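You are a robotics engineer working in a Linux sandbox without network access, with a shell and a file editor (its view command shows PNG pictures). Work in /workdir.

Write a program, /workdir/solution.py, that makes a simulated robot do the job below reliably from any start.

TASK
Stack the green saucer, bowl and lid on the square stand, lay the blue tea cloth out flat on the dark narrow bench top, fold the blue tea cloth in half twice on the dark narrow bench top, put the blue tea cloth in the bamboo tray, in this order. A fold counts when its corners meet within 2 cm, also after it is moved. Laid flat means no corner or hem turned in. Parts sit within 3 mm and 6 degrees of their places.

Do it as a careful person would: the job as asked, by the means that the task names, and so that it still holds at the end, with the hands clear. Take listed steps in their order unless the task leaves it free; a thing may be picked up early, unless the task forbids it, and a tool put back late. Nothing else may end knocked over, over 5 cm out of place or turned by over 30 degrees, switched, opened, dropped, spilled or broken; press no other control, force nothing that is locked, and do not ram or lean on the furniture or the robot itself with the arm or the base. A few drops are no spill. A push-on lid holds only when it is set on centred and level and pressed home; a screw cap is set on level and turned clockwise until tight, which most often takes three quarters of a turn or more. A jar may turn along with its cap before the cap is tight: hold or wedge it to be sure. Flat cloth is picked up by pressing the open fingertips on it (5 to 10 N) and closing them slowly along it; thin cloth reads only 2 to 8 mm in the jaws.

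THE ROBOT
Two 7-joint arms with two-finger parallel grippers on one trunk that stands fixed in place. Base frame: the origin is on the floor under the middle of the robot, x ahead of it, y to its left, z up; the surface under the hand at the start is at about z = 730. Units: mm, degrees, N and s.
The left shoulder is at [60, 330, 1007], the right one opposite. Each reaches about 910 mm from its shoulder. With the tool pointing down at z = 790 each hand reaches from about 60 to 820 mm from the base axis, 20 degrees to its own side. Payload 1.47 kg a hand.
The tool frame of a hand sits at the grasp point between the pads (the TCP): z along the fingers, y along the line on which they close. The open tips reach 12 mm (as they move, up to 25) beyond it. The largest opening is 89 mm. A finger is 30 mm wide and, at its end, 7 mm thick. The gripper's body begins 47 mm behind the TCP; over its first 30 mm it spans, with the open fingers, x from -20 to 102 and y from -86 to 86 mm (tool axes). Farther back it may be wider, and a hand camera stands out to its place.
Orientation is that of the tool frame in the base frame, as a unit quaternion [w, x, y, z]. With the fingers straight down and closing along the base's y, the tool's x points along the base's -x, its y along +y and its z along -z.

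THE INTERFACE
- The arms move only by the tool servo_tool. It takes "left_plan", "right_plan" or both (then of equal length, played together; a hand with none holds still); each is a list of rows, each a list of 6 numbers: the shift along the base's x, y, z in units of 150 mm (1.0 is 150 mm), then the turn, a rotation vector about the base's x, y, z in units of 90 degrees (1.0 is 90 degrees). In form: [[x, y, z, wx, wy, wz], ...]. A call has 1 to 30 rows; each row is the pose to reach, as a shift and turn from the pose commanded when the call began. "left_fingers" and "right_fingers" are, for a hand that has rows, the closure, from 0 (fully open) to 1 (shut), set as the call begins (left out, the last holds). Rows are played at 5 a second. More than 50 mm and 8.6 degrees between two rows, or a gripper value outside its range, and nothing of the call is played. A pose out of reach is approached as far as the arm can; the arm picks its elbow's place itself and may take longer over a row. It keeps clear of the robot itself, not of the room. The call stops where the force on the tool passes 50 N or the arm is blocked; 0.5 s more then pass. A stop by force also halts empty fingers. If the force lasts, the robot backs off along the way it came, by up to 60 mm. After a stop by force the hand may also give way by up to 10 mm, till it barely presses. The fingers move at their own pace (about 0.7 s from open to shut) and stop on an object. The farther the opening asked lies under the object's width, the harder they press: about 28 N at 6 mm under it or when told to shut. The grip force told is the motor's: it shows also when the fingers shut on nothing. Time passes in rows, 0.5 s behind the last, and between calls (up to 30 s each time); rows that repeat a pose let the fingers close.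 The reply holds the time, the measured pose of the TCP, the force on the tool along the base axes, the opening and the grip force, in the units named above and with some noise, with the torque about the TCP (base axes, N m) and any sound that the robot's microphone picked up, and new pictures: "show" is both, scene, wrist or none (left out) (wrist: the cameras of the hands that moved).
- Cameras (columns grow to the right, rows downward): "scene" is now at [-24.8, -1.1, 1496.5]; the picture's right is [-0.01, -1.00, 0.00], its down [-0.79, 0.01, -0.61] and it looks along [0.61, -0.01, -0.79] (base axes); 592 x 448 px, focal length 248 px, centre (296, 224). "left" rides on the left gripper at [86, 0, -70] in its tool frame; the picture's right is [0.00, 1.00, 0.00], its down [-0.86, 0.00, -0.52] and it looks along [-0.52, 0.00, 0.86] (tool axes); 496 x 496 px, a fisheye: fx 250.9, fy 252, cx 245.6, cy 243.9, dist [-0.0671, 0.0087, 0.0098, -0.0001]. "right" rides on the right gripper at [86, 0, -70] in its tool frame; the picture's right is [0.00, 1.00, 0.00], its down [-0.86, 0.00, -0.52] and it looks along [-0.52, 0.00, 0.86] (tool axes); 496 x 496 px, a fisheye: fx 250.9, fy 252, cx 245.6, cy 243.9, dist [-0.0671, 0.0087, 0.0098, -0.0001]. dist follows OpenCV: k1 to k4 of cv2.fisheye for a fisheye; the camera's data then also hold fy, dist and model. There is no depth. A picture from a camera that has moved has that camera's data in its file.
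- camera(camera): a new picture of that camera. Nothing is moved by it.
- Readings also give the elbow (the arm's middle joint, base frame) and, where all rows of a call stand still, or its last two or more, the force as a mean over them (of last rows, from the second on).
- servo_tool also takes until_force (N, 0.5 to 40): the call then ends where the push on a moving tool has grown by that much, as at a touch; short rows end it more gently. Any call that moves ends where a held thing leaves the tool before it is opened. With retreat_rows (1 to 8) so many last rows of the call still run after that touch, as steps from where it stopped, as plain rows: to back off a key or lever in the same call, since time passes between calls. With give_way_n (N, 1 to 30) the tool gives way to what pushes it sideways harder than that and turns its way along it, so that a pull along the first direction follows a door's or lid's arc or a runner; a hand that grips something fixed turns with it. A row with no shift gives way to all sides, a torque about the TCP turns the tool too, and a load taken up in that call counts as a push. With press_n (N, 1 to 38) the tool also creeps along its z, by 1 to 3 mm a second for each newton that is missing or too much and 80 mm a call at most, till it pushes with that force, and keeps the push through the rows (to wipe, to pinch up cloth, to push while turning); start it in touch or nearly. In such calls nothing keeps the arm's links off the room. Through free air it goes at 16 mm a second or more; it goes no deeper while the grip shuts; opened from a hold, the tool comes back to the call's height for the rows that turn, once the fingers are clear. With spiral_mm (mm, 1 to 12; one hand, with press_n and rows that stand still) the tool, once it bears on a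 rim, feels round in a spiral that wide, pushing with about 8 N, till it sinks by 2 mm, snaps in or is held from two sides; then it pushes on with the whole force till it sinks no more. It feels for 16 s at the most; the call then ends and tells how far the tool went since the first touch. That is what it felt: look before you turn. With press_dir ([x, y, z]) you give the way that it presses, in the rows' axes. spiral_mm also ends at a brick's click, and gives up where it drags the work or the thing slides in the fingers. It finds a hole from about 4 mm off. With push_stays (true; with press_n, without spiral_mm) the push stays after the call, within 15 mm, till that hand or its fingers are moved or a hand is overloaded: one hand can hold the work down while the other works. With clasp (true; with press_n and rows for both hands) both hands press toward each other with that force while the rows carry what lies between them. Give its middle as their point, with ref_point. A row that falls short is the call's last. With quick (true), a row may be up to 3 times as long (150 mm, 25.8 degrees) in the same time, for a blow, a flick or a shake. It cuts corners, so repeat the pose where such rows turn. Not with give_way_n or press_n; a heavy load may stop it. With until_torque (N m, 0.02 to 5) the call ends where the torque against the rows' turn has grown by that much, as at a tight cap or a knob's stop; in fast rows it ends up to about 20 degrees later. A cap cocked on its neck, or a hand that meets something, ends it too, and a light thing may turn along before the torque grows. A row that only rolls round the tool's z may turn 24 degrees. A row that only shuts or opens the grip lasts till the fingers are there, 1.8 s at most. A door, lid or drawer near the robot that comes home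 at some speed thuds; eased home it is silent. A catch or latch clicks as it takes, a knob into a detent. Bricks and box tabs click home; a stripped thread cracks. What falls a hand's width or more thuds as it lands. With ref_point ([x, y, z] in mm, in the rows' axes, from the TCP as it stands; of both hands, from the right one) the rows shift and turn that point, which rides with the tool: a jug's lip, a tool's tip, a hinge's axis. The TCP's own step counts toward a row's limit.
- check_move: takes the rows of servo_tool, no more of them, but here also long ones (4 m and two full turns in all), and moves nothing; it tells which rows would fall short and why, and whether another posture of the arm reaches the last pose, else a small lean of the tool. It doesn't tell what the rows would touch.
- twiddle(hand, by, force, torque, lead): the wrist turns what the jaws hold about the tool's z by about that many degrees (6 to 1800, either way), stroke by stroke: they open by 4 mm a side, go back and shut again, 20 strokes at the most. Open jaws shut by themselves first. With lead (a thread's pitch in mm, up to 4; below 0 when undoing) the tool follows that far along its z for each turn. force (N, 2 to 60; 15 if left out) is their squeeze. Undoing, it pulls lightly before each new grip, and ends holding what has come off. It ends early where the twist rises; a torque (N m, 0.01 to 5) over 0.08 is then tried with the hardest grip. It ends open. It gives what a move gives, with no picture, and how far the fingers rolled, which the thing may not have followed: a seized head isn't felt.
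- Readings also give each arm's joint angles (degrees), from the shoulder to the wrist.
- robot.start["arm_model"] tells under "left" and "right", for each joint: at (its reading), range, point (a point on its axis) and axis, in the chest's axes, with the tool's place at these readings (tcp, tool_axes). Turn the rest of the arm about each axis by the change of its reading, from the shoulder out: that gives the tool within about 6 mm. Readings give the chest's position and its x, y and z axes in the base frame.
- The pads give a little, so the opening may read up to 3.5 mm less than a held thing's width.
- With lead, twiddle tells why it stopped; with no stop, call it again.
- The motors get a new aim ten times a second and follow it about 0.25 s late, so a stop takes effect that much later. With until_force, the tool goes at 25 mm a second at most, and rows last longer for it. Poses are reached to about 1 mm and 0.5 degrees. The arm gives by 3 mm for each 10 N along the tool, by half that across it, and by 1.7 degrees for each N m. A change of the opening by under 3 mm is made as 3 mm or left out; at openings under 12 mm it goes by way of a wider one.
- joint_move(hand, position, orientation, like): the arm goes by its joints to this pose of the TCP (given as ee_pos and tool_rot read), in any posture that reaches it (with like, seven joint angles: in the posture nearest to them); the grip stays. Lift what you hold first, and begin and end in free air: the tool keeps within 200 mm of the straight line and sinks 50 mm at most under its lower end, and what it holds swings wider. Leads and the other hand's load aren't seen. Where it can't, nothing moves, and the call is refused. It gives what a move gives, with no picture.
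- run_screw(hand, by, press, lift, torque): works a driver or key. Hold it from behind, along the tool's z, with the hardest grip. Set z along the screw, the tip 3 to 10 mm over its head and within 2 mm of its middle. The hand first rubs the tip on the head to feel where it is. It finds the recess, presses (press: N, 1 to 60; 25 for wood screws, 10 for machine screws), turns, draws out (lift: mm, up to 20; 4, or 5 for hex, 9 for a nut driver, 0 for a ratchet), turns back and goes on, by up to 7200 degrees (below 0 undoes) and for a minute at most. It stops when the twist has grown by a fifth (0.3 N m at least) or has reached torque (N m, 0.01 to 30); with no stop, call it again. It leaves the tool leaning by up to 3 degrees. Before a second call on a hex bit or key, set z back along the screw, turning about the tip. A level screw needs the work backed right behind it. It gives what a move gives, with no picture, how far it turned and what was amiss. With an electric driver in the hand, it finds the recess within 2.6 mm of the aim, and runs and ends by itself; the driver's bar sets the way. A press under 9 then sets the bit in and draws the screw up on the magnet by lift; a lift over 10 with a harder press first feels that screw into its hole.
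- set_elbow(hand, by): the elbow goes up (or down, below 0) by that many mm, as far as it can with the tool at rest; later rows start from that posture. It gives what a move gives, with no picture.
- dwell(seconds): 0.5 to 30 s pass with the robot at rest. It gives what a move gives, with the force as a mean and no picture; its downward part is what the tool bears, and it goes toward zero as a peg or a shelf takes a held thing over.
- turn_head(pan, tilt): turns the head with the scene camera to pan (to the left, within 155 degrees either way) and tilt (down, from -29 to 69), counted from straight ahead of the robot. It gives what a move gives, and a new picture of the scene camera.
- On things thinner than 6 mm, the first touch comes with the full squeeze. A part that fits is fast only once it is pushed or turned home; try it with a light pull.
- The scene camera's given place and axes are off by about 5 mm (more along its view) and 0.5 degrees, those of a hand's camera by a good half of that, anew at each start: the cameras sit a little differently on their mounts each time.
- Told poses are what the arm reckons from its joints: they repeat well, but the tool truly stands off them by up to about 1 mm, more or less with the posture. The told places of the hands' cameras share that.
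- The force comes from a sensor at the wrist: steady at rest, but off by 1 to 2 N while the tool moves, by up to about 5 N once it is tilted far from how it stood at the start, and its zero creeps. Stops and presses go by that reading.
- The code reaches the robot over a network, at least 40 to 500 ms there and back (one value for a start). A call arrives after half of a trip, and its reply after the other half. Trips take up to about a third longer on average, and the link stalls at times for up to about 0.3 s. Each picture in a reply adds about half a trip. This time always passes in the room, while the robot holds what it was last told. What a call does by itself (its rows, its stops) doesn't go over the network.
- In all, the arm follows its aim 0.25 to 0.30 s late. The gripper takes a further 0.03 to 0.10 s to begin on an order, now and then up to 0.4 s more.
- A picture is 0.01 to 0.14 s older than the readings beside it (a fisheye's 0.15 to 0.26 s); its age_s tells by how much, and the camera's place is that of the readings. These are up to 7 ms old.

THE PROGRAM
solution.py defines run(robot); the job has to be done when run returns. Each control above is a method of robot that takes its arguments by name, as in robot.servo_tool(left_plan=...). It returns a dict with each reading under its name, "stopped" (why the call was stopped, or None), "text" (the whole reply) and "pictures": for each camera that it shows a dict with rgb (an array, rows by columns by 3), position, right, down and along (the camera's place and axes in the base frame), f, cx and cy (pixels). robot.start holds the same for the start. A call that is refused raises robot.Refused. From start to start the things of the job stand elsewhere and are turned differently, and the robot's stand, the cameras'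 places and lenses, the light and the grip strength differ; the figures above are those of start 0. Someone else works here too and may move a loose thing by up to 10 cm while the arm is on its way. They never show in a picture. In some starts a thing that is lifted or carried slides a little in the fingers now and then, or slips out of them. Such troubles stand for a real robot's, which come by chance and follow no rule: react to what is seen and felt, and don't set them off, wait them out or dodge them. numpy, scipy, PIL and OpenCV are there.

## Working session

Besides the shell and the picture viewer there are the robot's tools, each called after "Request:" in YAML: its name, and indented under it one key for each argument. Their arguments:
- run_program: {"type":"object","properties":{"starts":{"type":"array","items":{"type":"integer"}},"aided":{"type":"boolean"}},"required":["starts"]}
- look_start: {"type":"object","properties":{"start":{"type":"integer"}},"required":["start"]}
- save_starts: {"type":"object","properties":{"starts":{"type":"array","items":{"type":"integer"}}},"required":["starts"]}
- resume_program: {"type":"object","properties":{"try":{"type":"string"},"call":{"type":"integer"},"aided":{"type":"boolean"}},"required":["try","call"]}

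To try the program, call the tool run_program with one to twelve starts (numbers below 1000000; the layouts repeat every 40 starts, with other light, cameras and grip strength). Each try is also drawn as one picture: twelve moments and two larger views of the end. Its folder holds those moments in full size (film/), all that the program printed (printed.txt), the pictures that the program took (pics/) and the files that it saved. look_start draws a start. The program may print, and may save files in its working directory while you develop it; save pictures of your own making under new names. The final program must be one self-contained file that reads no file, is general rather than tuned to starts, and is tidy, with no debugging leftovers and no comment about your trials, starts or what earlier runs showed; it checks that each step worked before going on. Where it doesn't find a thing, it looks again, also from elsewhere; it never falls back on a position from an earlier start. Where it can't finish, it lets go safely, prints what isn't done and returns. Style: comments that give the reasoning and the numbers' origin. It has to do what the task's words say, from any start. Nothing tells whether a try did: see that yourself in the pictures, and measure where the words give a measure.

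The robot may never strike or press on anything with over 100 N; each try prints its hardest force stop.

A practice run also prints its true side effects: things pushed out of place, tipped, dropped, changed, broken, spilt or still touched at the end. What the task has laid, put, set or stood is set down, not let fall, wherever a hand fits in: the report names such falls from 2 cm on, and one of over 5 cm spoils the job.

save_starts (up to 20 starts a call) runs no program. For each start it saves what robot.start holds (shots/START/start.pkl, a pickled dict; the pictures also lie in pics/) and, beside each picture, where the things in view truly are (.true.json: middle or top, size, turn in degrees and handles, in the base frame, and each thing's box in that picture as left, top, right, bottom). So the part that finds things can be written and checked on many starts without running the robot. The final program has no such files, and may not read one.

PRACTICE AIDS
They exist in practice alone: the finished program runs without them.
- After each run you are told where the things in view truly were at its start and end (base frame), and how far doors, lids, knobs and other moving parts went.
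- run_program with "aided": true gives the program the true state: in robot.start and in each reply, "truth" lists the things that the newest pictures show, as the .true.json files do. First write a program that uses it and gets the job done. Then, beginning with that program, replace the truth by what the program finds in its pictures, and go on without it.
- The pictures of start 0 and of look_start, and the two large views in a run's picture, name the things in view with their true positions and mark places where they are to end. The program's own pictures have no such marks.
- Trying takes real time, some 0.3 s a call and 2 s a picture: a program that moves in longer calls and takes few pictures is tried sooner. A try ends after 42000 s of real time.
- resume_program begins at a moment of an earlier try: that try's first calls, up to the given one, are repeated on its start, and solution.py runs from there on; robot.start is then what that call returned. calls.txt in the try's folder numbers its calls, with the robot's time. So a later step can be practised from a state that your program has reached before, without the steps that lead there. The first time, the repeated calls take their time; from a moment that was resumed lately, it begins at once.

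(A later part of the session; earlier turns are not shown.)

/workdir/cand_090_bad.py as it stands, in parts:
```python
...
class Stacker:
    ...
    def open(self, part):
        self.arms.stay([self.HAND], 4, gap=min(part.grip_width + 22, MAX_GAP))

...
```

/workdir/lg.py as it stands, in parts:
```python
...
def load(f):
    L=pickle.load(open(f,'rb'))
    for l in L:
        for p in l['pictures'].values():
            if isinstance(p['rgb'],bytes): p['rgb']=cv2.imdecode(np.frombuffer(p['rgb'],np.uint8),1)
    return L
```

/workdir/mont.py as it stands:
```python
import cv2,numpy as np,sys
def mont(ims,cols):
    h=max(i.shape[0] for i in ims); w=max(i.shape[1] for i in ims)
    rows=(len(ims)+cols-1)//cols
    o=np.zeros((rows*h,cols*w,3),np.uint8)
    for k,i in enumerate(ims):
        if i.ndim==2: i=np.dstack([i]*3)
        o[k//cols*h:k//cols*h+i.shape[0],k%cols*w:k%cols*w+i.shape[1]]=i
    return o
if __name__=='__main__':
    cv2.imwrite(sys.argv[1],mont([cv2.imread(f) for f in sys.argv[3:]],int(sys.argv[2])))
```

View /workdir/runs/090_start6038/film.png

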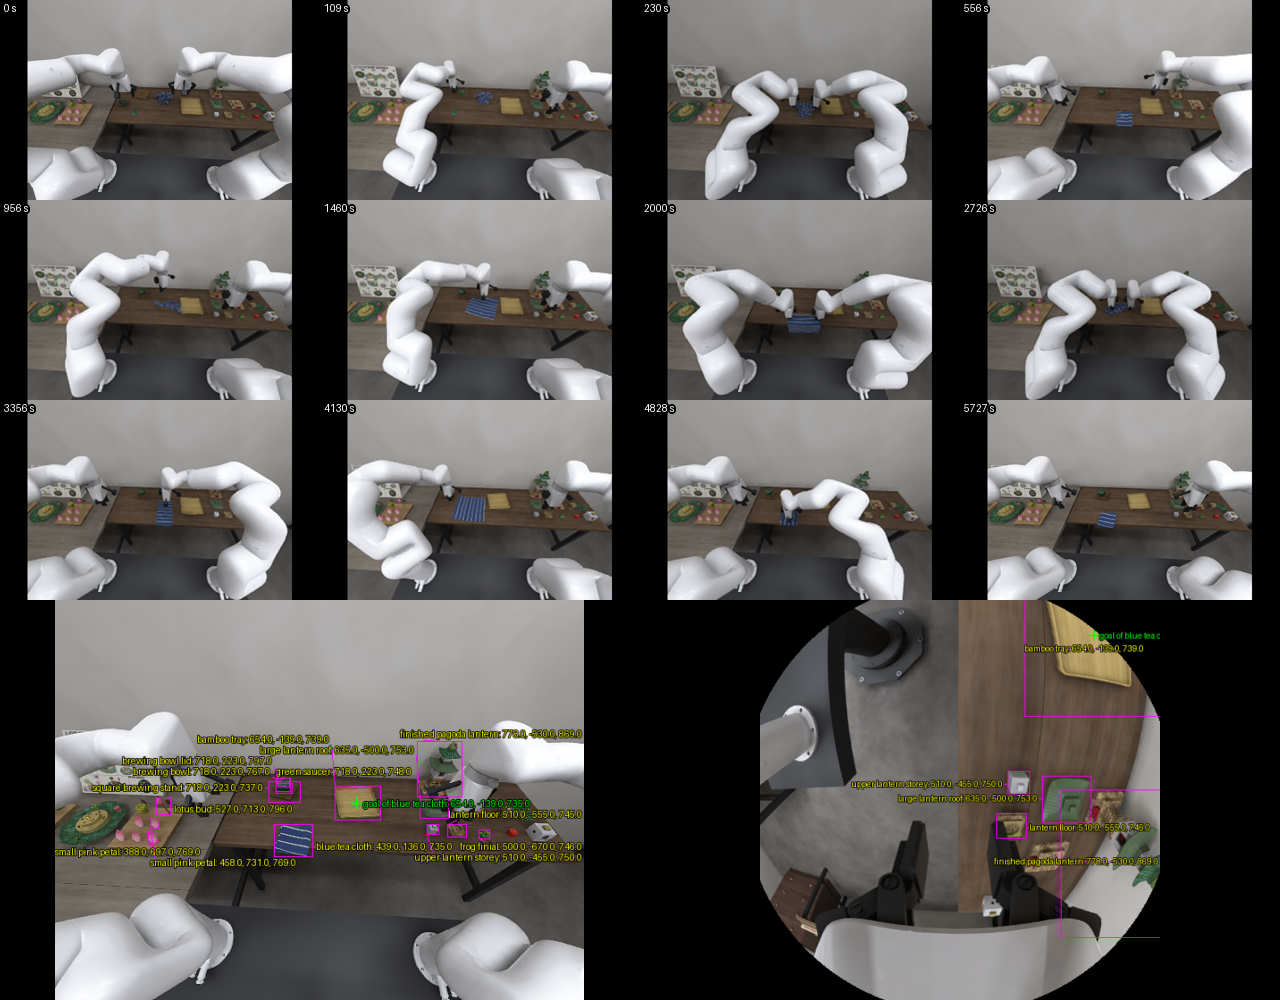

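```bash
cd /workdir && cat > an.py <<'E'
import glob,json,numpy as np,sys
from scipy.spatial import cKDTree
def pics(d):
    out=[]
    for f in glob.glob('runs/%s/pics/*.json'%d):
        if 'scene' in f or 'true' in f: continue
        p=json.load(open(f)); out.append((int(f.split('/')[-1].split('_')[0]),f.split('_')[-1][0],np.array(p['position']),np.array(p['along']),np.array(p['right'])))
    return sorted(out,key=lambda r:r[0])
def feat(r): return [r[1]=='l',r[2][2]/8,r[3][2]*40,r[4][2]*40]
ref=[feat(r) for d in glob.glob('runs/08[789]_*') for r in pics(d[5:])]
T=cKDTree(np.array(ref,float))
d=sys.argv[1]; P=pics(d)
calls=[l.split() for l in open('runs/%s/calls.txt'%d)]
cam=[c for c in calls if c[3]=='camera']; P=[r for r in P if r[0]>0]
print(len(P),len(cam))
for r,c in zip(P[-len(cam):],cam):
    if T.query(feat(r))[0]>0.7: print(r[0],'call',c[0],c[1],r[1],r[2].round(),r[3].round(2),r[4].round(2))
E
python3 an.py 090_start6038; python3 ur.py 090_start6038 847 200 3000 right | grep -E 'P|H' | cut -c1-75 | head -70
```

```text
293 293
35 call 27 59.6 l [691. 402. 888.] [ 0.6  -0.08 -0.79] [0.17 0.98 0.03]
38 call 29 63.3 l [690. 401. 828.] [ 0.6  -0.08 -0.79] [0.17 0.98 0.03]
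40 call 31 66.8 l [690. 401. 813.] [ 0.6  -0.08 -0.79] [0.17 0.98 0.03]
46 call 35 80.4 l [727. 196. 840.] [-0.02  0.61 -0.8 ] [-1.   -0.    0.03]
1521 call 1443 3519.2 r [ 618. -315.  842.] [ 0.    0.52 -0.85] [-1.   -0.01 -0.01]
1536 call 1457 3549.0 r [ 638. -295.  840.] [-0.    0.52 -0.86] [-1. -0.  0.]
1549 call 1470 3577.2 r [ 644. -286.  839.] [-0.    0.52 -0.86] [-1.    0.    0.01]
1562 call 1483 3605.2 r [ 652. -275.  840.] [-0.    0.52 -0.86] [-1.  0.  0.]
1576 call 1497 3635.3 r [ 659. -264.  839.] [-0.01  0.52 -0.86] [-1.   -0.01  0.01]
1589 call 1510 3663.3 r [ 668. -246.  840.] [ 0.    0.51 -0.86] [-1.  0.  0.]
1602 call 1523 3691.5 r [ 676. -228.  839.] [ 0.    0.52 -0.85] [-1.  0. -0.]
1615 call 1536 3719.7 r [ 676. -211.  838.] [ 0.03  0.53 -0.85] [-1.    0.   -0.04]
1629 call 1549 3748.0 r [ 678. -189.  835.] [ 0.07  0.55 -0.83] [-1.   -0.   -0.09]
1828 call 1746 4238.8 r [ 579.   50. 1021.] [ 0.12  0.63 -0.77] [-0.99  0.01 -0.15]
2050 call 1966 4777.4 r [ 581.   47. 1022.] [ 0.12  0.62 -0.77] [-0.99  0.01 -0.15]
2331 call 2244 5457.1 r [ 580.   51. 1020.] [ 0.12  0.63 -0.77] [-0.99  0.01 -0.15]
239 r [520. -11.] d 142 133 w 283 274 dd 0 dent 7.6 yaw 0 H 
249 r [534. -11.] d 266 262 w 142 134 dd 0 dent 4.1 yaw -1 H 
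273 r [599. -14.] d 133 145 w 146 143 dd 5 dent 4.4 yaw 2 PQ 
286 r [466. -13.] d 125 129 w 139 139 dd 4 dent 4.3 yaw -0 P 
299 r [464. -12.] d 121 126 w 139 139 dd 3 dent 5.8 yaw 0 P 
919 r [517.  -7.] d 141 138 w 280 276 dd 6 dent 6.8 yaw -1 H 
928 r [533. -16.] d 265 262 w 141 135 dd 6 dent 2.4 yaw 1 H 
952 r [606. -13.] d 139 148 w 141 140 dd 0 dent 5.1 yaw 3 PQ 
964 r [464. -13.] d 121 126 w 139 146 dd 2 dent 4.1 yaw 2 P 
994 r [ 607. -262.] d 149 141 w 143 153 dd 2 dent 13.1 yaw -5 P 
997 r [ 606. -265.] d 148 142 w 142 155 dd 0 dent 13.8 yaw -4 P 
1000 r [ 607. -261.] d 149 141 w 143 152 dd 2 dent 13.0 yaw -5 P 
1431 r [517.  -9.] d 142 141 w 278 274 dd 0 dent 6.0 yaw 1 H 
1441 r [532. -12.] d 263 261 w 141 140 dd 0 dent 4.2 yaw -0 H 
1450 r [533. -12.] d 265 263 w 141 140 dd 0 dent 4.0 yaw -0 H 
1473 r [594. -14.] d 142 142 w 144 141 dd 1 dent 4.1 yaw 0 PQ 
1485 r [465. -15.] d 119 128 w 142 139 dd 2 dent 2.9 yaw 2 P 
1514 r [ 599. -258.] d 140 142 w 143 153 dd 6 dent 7.6 yaw 2 P 
1517 r [ 598. -263.] d 139 142 w 140 147 dd 3 dent 6.8 yaw 3 PQ 
1528 r [ 616. -239.] d 143 142 w 145 155 dd 7 dent 9.6 yaw -2 P 
1532 r [ 614. -242.] d 142 142 w 141 151 dd 5 dent 9.4 yaw -2 P 
1542 r [ 625. -228.] d 139 143 w 142 151 dd 9 dent 10.8 yaw -2 P 
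1545 r [ 624. -231.] d 139 142 w 139 147 dd 8 dent 10.4 yaw -2 P 
1555 r [ 637. -216.] d 135 140 w 145 151 dd 15 dent 11.3 yaw -3 P 
1558 r [ 636. -221.] d 133 140 w 139 148 dd 14 dent 12.6 yaw -2 P 
1569 r [ 643. -203.] d 138 136 w 147 151 dd 16 dent 10.1 yaw -2 P 
1572 r [ 641. -208.] d 136 137 w 140 149 dd 12 dent 10.9 yaw -1 P 
1582 r [ 651. -190.] d 140 136 w 146 158 dd 11 dent 11.7 yaw 1 P X
1585 r [ 650. -194.] d 139 137 w 142 153 dd 11 dent 13.2 yaw 1 P 
1595 r [ 658. -171.] d 140 135 w 146 158 dd 12 dent 11.6 yaw 2 P X
1598 r [ 657. -177.] d 139 136 w 142 152 dd 12 dent 12.0 yaw 2 P 
1608 r [ 664. -153.] d 138 137 w 146 158 dd 14 dent 11.8 yaw 3 P X
1611 r [ 663. -159.] d 139 137 w 142 150 dd 11 dent 11.9 yaw 4 P 
1622 r [ 669. -132.] d 139 136 w 143 166 dd 5 dent 13.6 yaw 7 P X
1635 r [ 674. -105.] d 140 135 w 147 164 dd 0 dent 13.2 yaw 11 P X
1638 r [ 674. -111.] d 141 135 w 142 161 dd 7 dent 13.2 yaw 9 P X
1796 r [518. 124.] d 139 141 w 276 274 dd 5 dent 7.2 yaw 1 H 
1805 r [532. 119.] d 264 260 w 141 139 dd 4 dent 5.3 yaw -2 H 
1828 r [596. 117.] d 140 144 w 144 139 dd 1 dent 4.7 yaw -2 PQ 
1840 r [465. 117.] d 122 128 w 140 143 dd 0 dent 3.5 yaw 1 P 
1852 r [463. 118.] d 122 124 w 140 143 dd 0 dent 3.9 yaw 0 P 
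2009 r [518. 125.] d 140 142 w 279 275 dd 1 dent 7.0 yaw -0 H 
2019 r [534. 114.] d 270 256 w 140 139 dd 5 dent 5.0 yaw -4 H 
2027 r [534. 114.] d 267 261 w 140 138 dd 0 dent 5.2 yaw -1 H 
2050 r [606. 115.] d 138 147 w 144 140 dd 1 dent 4.3 yaw -1 PQ 
2062 r [465. 119.] d 122 127 w 140 146 dd 5 dent 2.9 yaw 2 P 
2075 r [463. 118.] d 124 123 w 140 145 dd 1 dent 3.2 yaw -0 P 
2298 r [519. 123.] d 141 140 w 281 276 dd 2 dent 6.0 yaw -0 H 
2308 r [533. 116.] d 264 264 w 141 139 dd 3 dent 4.1 yaw 1 H 
2331 r [609. 120.] d 138 149 w 143 142 dd 1 dent 7.1 yaw 2 PQ 
2344 r [467. 123.] d 135 119 w 141 150 dd 16 dent 5.6 yaw -8 P 
2356 r [462. 124.] d 121 123 w 141 148 dd 1 dent 6.5 yaw 0 P 
2382 r [456. 134.] d 111 107 w 149 145 dd 27 dent 11.0 yaw -10 P 
2395 r [464. 137.] d 125 128 w 144 138 dd 10 dent 9.5 yaw -2 P 
2408 r [462. 134.] d 119 124 w 144 140 dd 5 dent 9.5 yaw -1 P 
```

```bash
cd /workdir && ls && cmp solution.py cand_091.py && wc -l solution.py && python -c "import ast;ast.parse(open('solution.py').read())"
```

```text
__pycache__
an.py
cand_087.py
cand_088.py
cand_089.py
cand_090_bad.py
cand_091.py
cc.py
cv.py
dev
dl.sh
ed.py
f2.py
f3.py
fallback_083.py
fe.py
fe.txt
ft.py
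hg.py
hv.py
kin.py
ks.txt
last.sh
lay.py
lg.py
ll.py
lp.py
ls1.py
lv.py
mk.sh
mkfinal.sh
mont.py
mv.py
mv2.py
ov.py
pe.pkl
pe.py
pe2.py
pe3.py
pics
pr.sh
pv.py
rc.py
runs
rv.py
sc.pkl
sc.py
shots
show.py
sm.py
sm.sh
solution.py
src
src_old1
src_old10
src_old11
src_old12
src_old2
src_old3
src_old4
src_old5
src_old6
src_old7
src_old8
src_old9
start0
t10.py
t11.py
t12.py
t13.py
t14.py
t15.py
t16.py
t17.py
t18.py
t19.py
t2.py
t20.py
t21.py
t3.py
t4.py
t5.py
t6.py
t7.py
t8.py
t9.py
tab.py
tv.py
ur.py
uv.py
uw.py
v
1873 solution.py
```

```bash
cd /workdir && sed -n 1,520p solution.py
```

```text
"""Stack a tea set, then spread, fold and put away a tea cloth.

Lengths are in mm, angles in degrees and forces in N, all in the base frame.
"""
from itertools import product
from typing import NamedTuple

import cv2
import numpy as np
from scipy import ndimage
from scipy.optimize import minimize
from scipy.spatial.transform import Rotation

HANDS = ("left", "right")
OTHER = {"left": "right", "right": "left"}
SIDE = {"left": 1, "right": -1}
SHOULDER = {"left": np.array([60.0, 330.0]), "right": np.array([60.0, -330.0])}
BENCH_Z = 730.0
BENCH_DEPTH = 447.0         # from the front edge to the wall behind
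MAX_GAP = 89.0
TIP = 25.0                  # nearly shut fingertips end this far beyond the TCP
CAMERA = (86.0, 0.0, -70.0)  # in the tool frame
UPRIGHT_REACH = 700.0       # from the shoulder with the tool upright: 649 of arm + 76 of wrist, less a reserve
WRIST_HEIGHT = 272.0        # from the fingertips back to the wrist's bend


class Failed(Exception):
    """A step could not be done; the message says which and why."""


def unit(angle):
    """Level unit vector at this bearing."""
    return np.array([np.cos(np.radians(angle)), np.sin(np.radians(angle))])


def bearing(vector):
    return float(np.degrees(np.arctan2(vector[1], vector[0])))


def wrap(angle, period=360.0):
    return (angle + period / 2) % period - period / 2


def norm(vector):
    return np.linalg.norm(vector, axis=-1)


# ---------------------------------------------------------------- moving the arms

def pose(xy, z, yaw, lean=(0.0, 0.0)):
    """A hand's pose: the point between the fingertips, the yaw and the lean.

    At yaw 0 the jaws close along y and the camera is on the robot's side. Yaw
    is not wrapped, so a move turns the way that the last joint allows. Lean is
    a level vector: where the fingers point, and by how many degrees.
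    """
    return np.array([xy[0], xy[1], z, yaw, lean[0], lean[1]], float)


def raised(p, by):
    return p + [0, 0, by, 0, 0, 0]


def axes_of(p):
    """The tool's axes, as columns, at this pose."""
    turn = Rotation.from_rotvec([p[5], -p[4], 0], degrees=True) * Rotation.from_euler("z", p[3], degrees=True)
    return turn.as_matrix() @ np.diag([-1.0, 1.0, -1.0])


def tcp_of(p):
    return p[:3] - TIP * axes_of(p)[:, 2]


def yaw_range(hand, xy):
    """Yaws that the last joint allows: all but those that point the camera at the shoulder."""
    out = bearing(np.asarray(xy) - SHOULDER[hand])
    return (out + 12, out + 348) if hand == "left" else (out - 348, out - 12)


def least_lean(hand, xy, z):
    """The way out from the shoulder, and the least lean that way (below 0: inward) at which a point is reached."""
    out = np.asarray(xy) - SHOULDER[hand]
    # A raised wrist leaves less of the arm's 649 mm for the level reach.
    lost = 649 - np.sqrt(max(649 ** 2 - (z + WRIST_HEIGHT - 1007) ** 2, 0))
    missing = norm(out) + lost - UPRIGHT_REACH
    return out / norm(out), np.degrees(np.arcsin(np.clip(missing / (WRIST_HEIGHT - 25 * np.sign(missing)), -1, 0.6)))


def lean_to_reach(hand, xy, z=BENCH_Z):
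    out, least = least_lean(hand, xy, z)
    return out * max(least, 0)


def within_reach(hand, p):
    """The pose, leaned outward as much more as it takes to reach it."""
    out, least = least_lean(hand, p[:2], p[2])
    return pose(p, p[2], p[3], p[4:] + out * max(least - p[4:] @ out, 0))


def short_by(gap):
    """How much less far than TIP the fingertips reach at an opening: they swing out on an arc."""
    return 13 * (gap / MAX_GAP) ** 3


def balls(hand, p, gap):
    """Middles and radii of balls that enclose a hand and its forearm. The elbow stays above the shoulder."""
    own = np.array([(0, -gap / 2, 5, 25), (0, gap / 2, 5, 25),                                # fingertips
                    (0, -20 - gap / 3, -45, 35), (0, 20 + gap / 3, -45, 35),                  # knuckles
                    (45, 0, -75, 40), (85, 0, -80, 38),                                       # camera
                    (0, 0, -100, 50), (0, 0, -150, 50), (0, 0, -200, 50), (0, 0, -247, 50)])  # wrist
    middles = tcp_of(p) + own[:, :3] @ axes_of(p).T
    forearm = np.linspace(middles[-1], (100, 270 * SIDE[hand], 1290), 8)[1:5]
    return np.vstack([middles, forearm]), np.append(own[:, 3], [60] * len(forearm))


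def apart(poses, gaps):
    """The distance between the two arms at these poses and openings."""
    (left, left_radii), (right, right_radii) = (balls(hand, poses[hand], gaps[hand]) for hand in HANDS)
    return (norm(left[:, None] - right) - left_radii[:, None] - right_radii).min()


class Arms:
    """Moves the hands through lists of poses and keeps the newest readings."""

    def __init__(self, robot):
        self.robot = robot
        self.readings = dict(robot.start)
        self.at = {}
        for hand in HANDS:
            # The last joint's sign tells at which end of its range the hand starts.
            wound = self.readings[hand + "_joint angles"][6] > 0
            self.at[hand] = pose((0, 0), 0, 360.0 * SIDE[hand] * wound)
            self.sync(hand)

    def gap(self, hand):
        return self.readings[hand + "_finger_gap"]

    def push(self, hand):
        """Upward force on the tool."""
        return self.readings[hand + "_contact_force"][2]

    def axes(self, hand):
        w, x, y, z = self.readings[hand + "_tool_rot"]
        return Rotation.from_quat([x, y, z, w]).as_matrix()

    def measured(self, hand):
        axes = self.axes(hand)
        level = axes[:2, 2]
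        lean = level / max(norm(level), 1e-9) * np.degrees(np.arccos(np.clip(-axes[2, 2], -1, 1)))
        upright = Rotation.from_rotvec([lean[1], -lean[0], 0], degrees=True).inv().as_matrix() @ axes
        yaw = self.at[hand][3] + wrap(bearing(-upright[:2, 0]) - self.at[hand][3])
        tip = np.array(self.readings[hand + "_ee_pos"]) + TIP * axes[:, 2]
        return pose(tip, tip[2], yaw, lean)

    def sync(self, hand):
        self.at[hand] = self.measured(hand)

    def _rows(self, ways, step):
        """Cut the ways into rows within the limits of 50 mm and 8.6 degrees, the hands in step."""
        rows = {hand: [] for hand in ways}
        last = {hand: self.at[hand] for hand in ways}
        for targets in zip(*ways.values()):
            count = 1
            for hand, target in zip(ways, targets):
                change = target - last[hand]
                turn = abs(change[3]) + norm(change[4:])
                count = max(count, np.ceil(norm(change[:3]) / step), np.ceil(turn / 8.2))
            for hand, target in zip(ways, targets):
                rows[hand] += list(np.linspace(last[hand], target, int(count) + 1)[1:])
                last[hand] = target
        return rows

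    def _plan(self, hand, rows):
        origin, axes = tcp_of(self.at[hand]), axes_of(self.at[hand])
        return [[*((tcp_of(p) - origin) / 150).tolist(),
                 *(Rotation.from_matrix(axes_of(p) @ axes.T).as_rotvec(degrees=True) / 90).tolist()] for p in rows]

    def _would_meet(self, rows):
        """Whether the rows bring the arms too near. The robot's own check lets a hand run into the other arm."""
        gaps = {hand: self.gap(hand) for hand in HANDS}
        least = min(15, apart(self.at, gaps) - 3)
        return any(apart({**self.at, **dict(zip(rows, poses))}, gaps) < least for poses in zip(*rows.values()))

    def reaches(self, ways, step=25):
        """Whether the robot finds these ways free of its own body, from the posture that the arms are in."""
        return all(self.robot.check_move(**{hand + "_plan": self._plan(hand, rows[:30])})["text"] == "every row is in reach"
                   for hand, rows in self._rows(ways, step).items())

    def move(self, ways, step=40.0, gap=None, hold=0, **options):
        """Play {hand: [poses]} at `step` mm a row. Returns why it ended early, or None."""
        rows = self._rows(ways, step)
        if self._would_meet(rows):
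            return "the arms would meet"
        rows = {hand: r + r[-1:] * hold for hand, r in rows.items()}
        while any(rows.values()):
            # A rotation vector can't tell a turn of over half a circle, so long turns take more calls.
            count = min(sum(abs(p[3] - self.at[hand][3]) < 150 for p in r[:30]) for hand, r in rows.items())
            call = dict(options)
            for hand in rows:
                call[hand + "_plan"] = self._plan(hand, rows[hand][:count])
                if gap is not None:
                    call[hand + "_fingers"] = float(np.clip(1 - gap / MAX_GAP, 0, 1))
            reply = self.robot.servo_tool(**call)
            self.readings.update(reply)
            gap = None
            trouble = reply["stopped"] or ("out of reach" if "out of reach" in reply["text"] else None)
            for hand in rows:
                self.at[hand], rows[hand] = rows[hand][count - 1], rows[hand][count:]
                if trouble or "press_n" in options:
                    self.sync(hand)
            if trouble:
                return trouble
        return None

    def go(self, hand, *poses, **options):
        return self.move({hand: list(poses)}, **options)

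    def stay(self, hands, rows, **options):
        return self.move({hand: [self.at[hand]] for hand in hands}, hold=rows - 1, **options)

    def twisted(self, hand):
        """Whether the upper arm has rolled far: left to itself, the elbow wanders till a joint meets its end."""
        return abs(self.readings[hand + "_joint angles"][2]) > 70

    def settle_posture(self, hand, target):
        """Go to a pose by the joints, with the elbow up and the wrist unflipped: from there the whole bench is reached."""
        like = [20, -20, -20, 120, -10, 75, float(SIDE[hand] * target[3] - 180)]
        x, y, z, w = Rotation.from_matrix(axes_of(target)).as_quat()
        # The robot's search for a way may fail by chance. If it keeps failing, the arm works on as it is.
        for p in (raised(target, rise) for rise in (0, 2, 30, 60)):
            try:
                self.readings.update(self.robot.joint_move(
                    hand=hand, position=tcp_of(p).tolist(), orientation=[w, x, y, z], like=like))
            except self.robot.Refused:
                continue
            self.at[hand] = p
            self.sync(hand)
            return


# ---------------------------------------------------------------- pictures

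def tints(rgb):
    """Brightness, ln(R/G) and ln(B/G). Shade and exposure hardly change the two ratios."""
    r, g, b = np.moveaxis(np.log(cv2.GaussianBlur(rgb, (0, 0), 1.0) + 4), -1, 0)
    return (r + g + b) / 3, r - g, b - g


def at_height(xy, z):
    xy = np.asarray(xy, float)
    return np.concatenate([xy, np.broadcast_to(np.asarray(z, float)[..., None], xy.shape[:-1] + (1,))], -1)


def grid(centre, half, step):
    """Points in rows along x and columns along y."""
    ticks = np.arange(-round(half / step), round(half / step) + 1) * step
    return np.stack(np.meshgrid(centre[0] + ticks, centre[1] + ticks, indexing="ij"), -1)


class View:
    """One picture of a hand's camera, with the place it was taken from.

    `offset` is how far the camera sits off its told place, along its own axes.
    """

    def __init__(self, picture, offset=(0.0, 0.0, 0.0)):
        self.picture = picture
        self.axes = np.array([picture["right"], picture["down"], picture["along"]], float)
        self.place = np.array(picture["position"], float) + np.asarray(offset) @ self.axes
        # The gripper's white body fills the foot of the picture and shows the colour cast.
        rgb = np.asarray(picture["rgb"], np.float32)
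        white = np.median(rgb[440:470, 200:300].reshape(-1, 3), axis=0)
        self.rgb = rgb * (white.mean() / white)
        self.light, self.red, self.blue = tints(self.rgb)
        self.warm, self.yellow = self.red - self.blue, self.light - 2 * self.blue   # high for all wood; for bamboo
        # Edges as complex numbers: twice the normal's direction, and a size that levels off toward 1.
        # Wood's grain is mostly in the brightness, so a change of hue counts for more.
        slopes = [np.dot([1j, 1], np.stack(np.gradient(c), 1)) for c in (self.light, 2.5 * self.red, 2.5 * self.blue)]
        size = np.sqrt(sum(np.abs(s) ** 2 for s in slopes)) + 1e-6
        self.edges = sum(s ** 2 for s in slopes) / (size * (size + 0.06))

    def project(self, points):
        """Pixels (column, row) of base-frame points, by OpenCV's fisheye model."""
        pic = self.picture
        ray = (np.asarray(points, float) - self.place) @ self.axes.T
        across = np.maximum(norm(ray[..., :2]), 1e-9)
        angle = np.arctan2(across, ray[..., 2])
        bent = np.minimum(angle, 1.3)   # the polynomial means nothing outside the picture
        scale = angle * np.polyval([*pic["dist"][::-1], 1.0], bent ** 2) / across
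        return np.stack([pic["cx"] + pic["f"] * ray[..., 0] * scale, pic["cy"] + pic["fy"] * ray[..., 1] * scale], -1)

    def sample(self, image, points):
        pixels = self.project(points)
        return ndimage.map_coordinates(image, [pixels[..., 1], pixels[..., 0]], order=1)

    def sees(self, points):
        """Whether points lie within the lens's circle and above row 280, where the fingers begin."""
        pixels = self.project(points)
        return (norm(pixels - 246) < 262) & (pixels.min(-1) > 1) & (pixels[..., 0] < 494) & (pixels[..., 1] < 280)

    def support(self, outline, places):
        """How well an outline runs along the picture's edges, from -1 to 1, at each of these places."""
        points, tangents = outline
        points = np.asarray(places, float)[..., None, :] + points
        pixels = self.project(points)
        along = (self.project(points + tangents) - pixels) @ [1, 1j]
        edges = ndimage.map_coordinates(self.edges, [pixels[..., 1], pixels[..., 0]], order=1)
        return -np.real(edges * np.conj(along / np.abs(along)) ** 2).mean(-1)

    def fit(self, outline, near, within, depth=0.0):
        """The best place for an outline `within` so far of `near` (and `depth` in height), and its support."""
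        step = max(norm(near - self.place) / 160, 1.1)    # a pixel and a half: finer than an edge is wide
        places = np.vstack([at_height(grid(near, within, step).reshape(-1, 2), near[2] + dz)
                            for dz in np.linspace(-depth, depth, 2 * int(depth / step) + 1)])
        best = places[np.argmax(self.support(outline, places))]
        free = np.eye(3)[:3 if depth else 2]
        shift, support = climb(lambda s: self.support(outline, best + s @ free), np.full(len(free), step))
        return best + shift @ free, support

    def fit_tilted(self, outline, near):
        """Like `fit`, for a thing that may be tilted about its outline's middle: place, degrees of tilt, support."""
        middle = outline[0].mean(axis=0)

        def turned(tilt):
            turn = Rotation.from_rotvec([*tilt, 0], degrees=True)
            return turn.apply(outline[0] - middle) + middle, turn.apply(outline[1])

        best = near, 0.0, -1.0
        for tilt in [np.zeros(2), *(10 * unit(np.arange(0, 360, 60)).T)]:
            place = self.fit(turned(tilt), near, 10, depth=6)[0]
            change, support = climb(lambda c: self.support(turned(tilt + c[3:]), place + c[:3]), [1, 1, 1, 3, 3])
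            if support > best[2] and abs(place[2] + change[2] - near[2]) < 12:
                best = place + change[:3], norm(tilt + change[3:]), support
            if support > 0.63:      # as good as a true fit gets
                break
        return best


def climb(score, steps):
    """The change of some parameters, from zero, that gives the nearest peak of a score; and that peak."""
    simplex = np.vstack([np.zeros(len(steps)), np.diag(steps)])
    found = minimize(lambda change: -score(change), simplex[0], method="Nelder-Mead",
                     options={"initial_simplex": simplex, "xatol": 0.03, "fatol": 1e-4})
    return found.x, -found.fun


def circle(radius, z):
    """An outline: its points and their tangents."""
    angles = np.arange(0, 360, 6)
    return at_height(radius * unit(angles).T, z), at_height(unit(angles + 90).T, 0)


def square(width, yaw, z):
    sides = np.repeat(yaw + np.arange(0, 360, 90), 30)
    along = np.tile(np.linspace(-0.42, 0.42, 30), 4)    # short of the corners, which may be rounded
    return at_height(width * (unit(sides) / 2 + along * unit(sides + 90)).T, z), at_height(unit(sides + 90).T, 0)


def joined(*outlines):
    return tuple(np.concatenate(column) for column in zip(*outlines))


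# ---------------------------------------------------------------- finding the rigid things

class Part(NamedTuple):
    """A round part. Heights count from its foot."""
    name: str
    rings: tuple        # (radius, height) of the circles that show from above, the widest first
    height: float
    red: tuple          # range of its glaze's ln(R/G); the bench has about +0.2
    grip_height: float  # of the TCP: the pads on the rim or the knob, the fingertips off the seat
    grip_width: float
    seat: float         # of its foot above the bench, once it is stacked
    lip: float          # seen aslant in the fingers, its thick lip makes it look this much too far away

    @property
    def radius(self):
        return self.rings[0][0]

    @property
    def outline(self):
        return joined(*(circle(*ring) for ring in self.rings))


PARTS = (Part("green saucer", ((40.2, 18.5), (34.3, 18.5), (18.2, 10)), 19, (-0.7, -0.33), 23.5, 80, 9, 0.9),
         Part("bowl", ((36.2, 47), (27.3, 39.5)), 47, (-0.32, -0.08), 40, 72, 14, 1.8),
         Part("lid", ((30.2, 2), (9, 24.5)), 26, (-0.55, -0.2), 42, 18, 54, 0.4))
STAND_WIDTH, STAND_HEIGHT, RECESS_RADIUS = 120.0, 14.0, 24.0
TRAY_WIDTH, TRAY_INSIDE, TRAY_HEIGHT = 190.0, 180.0, 18.0


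class Square(NamedTuple):
    """Where the stand or the tray is: the middle of its foot, and its yaw."""
    place: np.ndarray
    yaw: float


def stand_outline(yaw):
    return joined(square(STAND_WIDTH, yaw, STAND_HEIGHT), circle(RECESS_RADIUS, STAND_HEIGHT))


def tray_outline(yaw):
    """Both edges of the rim: either one alone would be mistaken for the other."""
    return joined(square(TRAY_WIDTH, yaw, TRAY_HEIGHT), square(TRAY_INSIDE, yaw, TRAY_HEIGHT))


def find_wall(view):
    """The x at which the bench's brown ends at the grey wall, or None."""
    xs = np.arange(50.0, 1200.0)
    points = np.stack(np.meshgrid(xs, view.place[1] + np.arange(-80, 81, 4), [BENCH_Z], indexing="ij"), -1)
    brown = np.cumsum((view.sample(view.warm, points) > 0.15).mean(axis=(1, 2)))
    ends = np.arange(int(BENCH_DEPTH), len(xs) - 30)
    before = (brown[ends] - brown[ends - int(BENCH_DEPTH)]) / BENCH_DEPTH
    behind = (brown[ends + 30] - brown[ends]) / 30
    best = np.argmax(before - behind)
    return xs[ends[best]] if before[best] - behind[best] > 0.45 else None


def find_edge(view, near):
    """The x of the bench's front edge, seen from above the bench wherever nothing lies across it; else `near`."""
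    xs = near + np.arange(-25, 25, 0.5)
    points = at_height(np.stack(np.meshgrid(xs, view.place[1] + np.arange(-150, 151, 3), indexing="ij"), -1), BENCH_Z)
    warm = view.sample(view.warm, points)
    bare = view.sees(points).all(0) & (warm[-16:].min(0) > 0.15) & (np.abs(warm[:16]).max(0) < 0.15)
    if bare.sum() < 10:
        return near
    profile = warm[:, bare].mean(1)
    return xs[np.argmax(profile > (profile[:16].mean() + profile[-16:].mean()) / 2)]


def bench_points(view, wall, z, step):
    """A grid at height z under the camera, and which of its points are over the bench and in view."""
    points = at_height(grid((wall - BENCH_DEPTH / 2, view.place[1]), 320, step), z)
    return points, view.sees(points) & (np.abs(points[..., 0] - wall + BENCH_DEPTH / 2) < BENCH_DEPTH / 2)


def blobs(mask, points, least, most):
    """The points of each patch whose area lies in this range."""
    cell = (points[1, 0, 0] - points[0, 0, 0]) ** 2
    labels, count = ndimage.label(ndimage.binary_fill_holes(ndimage.binary_opening(mask)))
    areas = np.bincount(labels.ravel()) * cell
    return [points[labels == i] for i in range(1, count + 1) if least < areas[i] < most]


def fit_square(view, outline_at, near, yaws, within):
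    """The best Square near a place, of these yaws and then refined, and its support."""
    places = at_height(grid(near, within, 1.5).reshape(-1, 2), BENCH_Z)
    supports = np.array([view.support(outline_at(yaw), places) for yaw in yaws])
    yaw, place = (values[i] for values, i in zip((yaws, places), np.unravel_index(supports.argmax(), supports.shape)))
    change, support = climb(lambda c: view.support(outline_at(yaw + c[2]), place + [c[0], c[1], 0]), [1.0, 1.0, 1.0])
    return Square(place + [change[0], change[1], 0], yaw + change[2]), support


def find_stand(view, wall):
    """The stand's wood is much like the bench's, so it is found by its recess and then by its sides."""
    points, free = bench_points(view, wall, BENCH_Z, 2.0)
    free &= view.sample(view.warm, points + [0, 0, STAND_HEIGHT]) > 0.3
    rings = np.zeros(free.shape)
    rings[free] = view.support(tuple(part[::2] for part in circle(RECESS_RADIUS, STAND_HEIGHT)), points[free])
    peaks = np.flatnonzero((rings == ndimage.maximum_filter(rings, 15)) & (rings > 0.12))
    fits = [fit_square(view, stand_outline, points.reshape(-1, 3)[i], np.arange(0, 90, 2.0), 1.5)
            for i in peaks[np.argsort(-rings.flat[peaks])[:4]]]
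    return best_of(fits, 0.3)


def find_tray(view, wall):
    """The tray is a square patch of wood that is much brighter and yellower than the bench."""
    points, free = bench_points(view, wall, BENCH_Z + TRAY_HEIGHT, 2.0)
    yellow = view.sample(view.yellow, points)
    fits = []
    for patch in blobs(free & (yellow > np.percentile(yellow[free], 30) + 0.4), points, 12000, 45000):
        centre, _, yaw = cv2.minAreaRect(patch[:, :2].astype(np.float32))
        fits.append(fit_square(view, tray_outline, centre, yaw + np.arange(-2, 2.1), 6))
    return best_of(fits, 0.45)


def shows_tray(view, tray):
    """Whether a picture from within the tray has its far and left rims to within 10 mm of their places."""
    inner, outer = (square(TRAY_WIDTH + margin, tray.yaw, TRAY_HEIGHT)[0] for margin in (-20, 20))
    contrast = np.subtract(*(view.sample(view.yellow, points + tray.place) for points in (inner, outer)))
    return all(np.percentile(contrast[side], 25) > 0.2 for side in (outer[:, :2] > TRAY_WIDTH / 2).T)


def glazed(view, part, place):
    """Whether the part's green is seen at this place."""
    inside = place + np.vstack([circle(share * part.radius, part.rings[0][1])[0] for share in (0.5, 0.7)])
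    return view.sees(inside).all() and part.red[0] < np.median(view.sample(view.red, inside)) < part.red[1]


def find_part(view, wall, part, stand):
    """Where a part's foot is, or None: on the bench, or else on the stand, where it may sit askew."""
    points, free = bench_points(view, wall, BENCH_Z + part.rings[0][1], 2.0)
    green = free & (view.sample(view.red, points) < -0.02) & (view.sample(view.blue, points) < 0.02)
    area = np.pi * part.radius ** 2
    fits = [view.fit(part.outline, np.append(patch.mean(0)[:2], BENCH_Z), 16)
            for patch in blobs(green, points, 0.35 * area, 1.7 * area)]
    # A part's own outline has a support of 0.63 or more, and that of another part seldom over 0.55.
    found = best_of([fit for fit in fits if glazed(view, part, fit[0]) and norm(fit[0] - stand) > 70], 0.55)
    if found is None:
        starts = (view.fit(part.outline, stand + [0, 0, z], 60)[0] for z in (part.seat, STAND_HEIGHT))
        fits = [view.fit_tilted(part.outline, start)[::2] for start in starts]
        found = best_of([fit for fit in fits if glazed(view, part, fit[0]) and fit[0][2] > BENCH_Z + 3], 0.55)
    return found


def best_of(fits, least):
    found, support = max(fits, key=lambda fit: fit[1], default=(None, 0))
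    return found if support > least else None


# ---------------------------------------------------------------- finding the cloth

FULL = 280.0            # the cloth's side when it is quite smooth
CLOTH = 270.0           # and with the crinkles that it has from lying in a heap
HALF = FULL / 2
FLAT = CLOTH + 8        # the outline in a picture takes in the cloth's thickness and some blur
PITCH = CLOTH / 8       # of the white stripes; the first runs along one edge, so the opposite edge is plain


def line_through(points):
```

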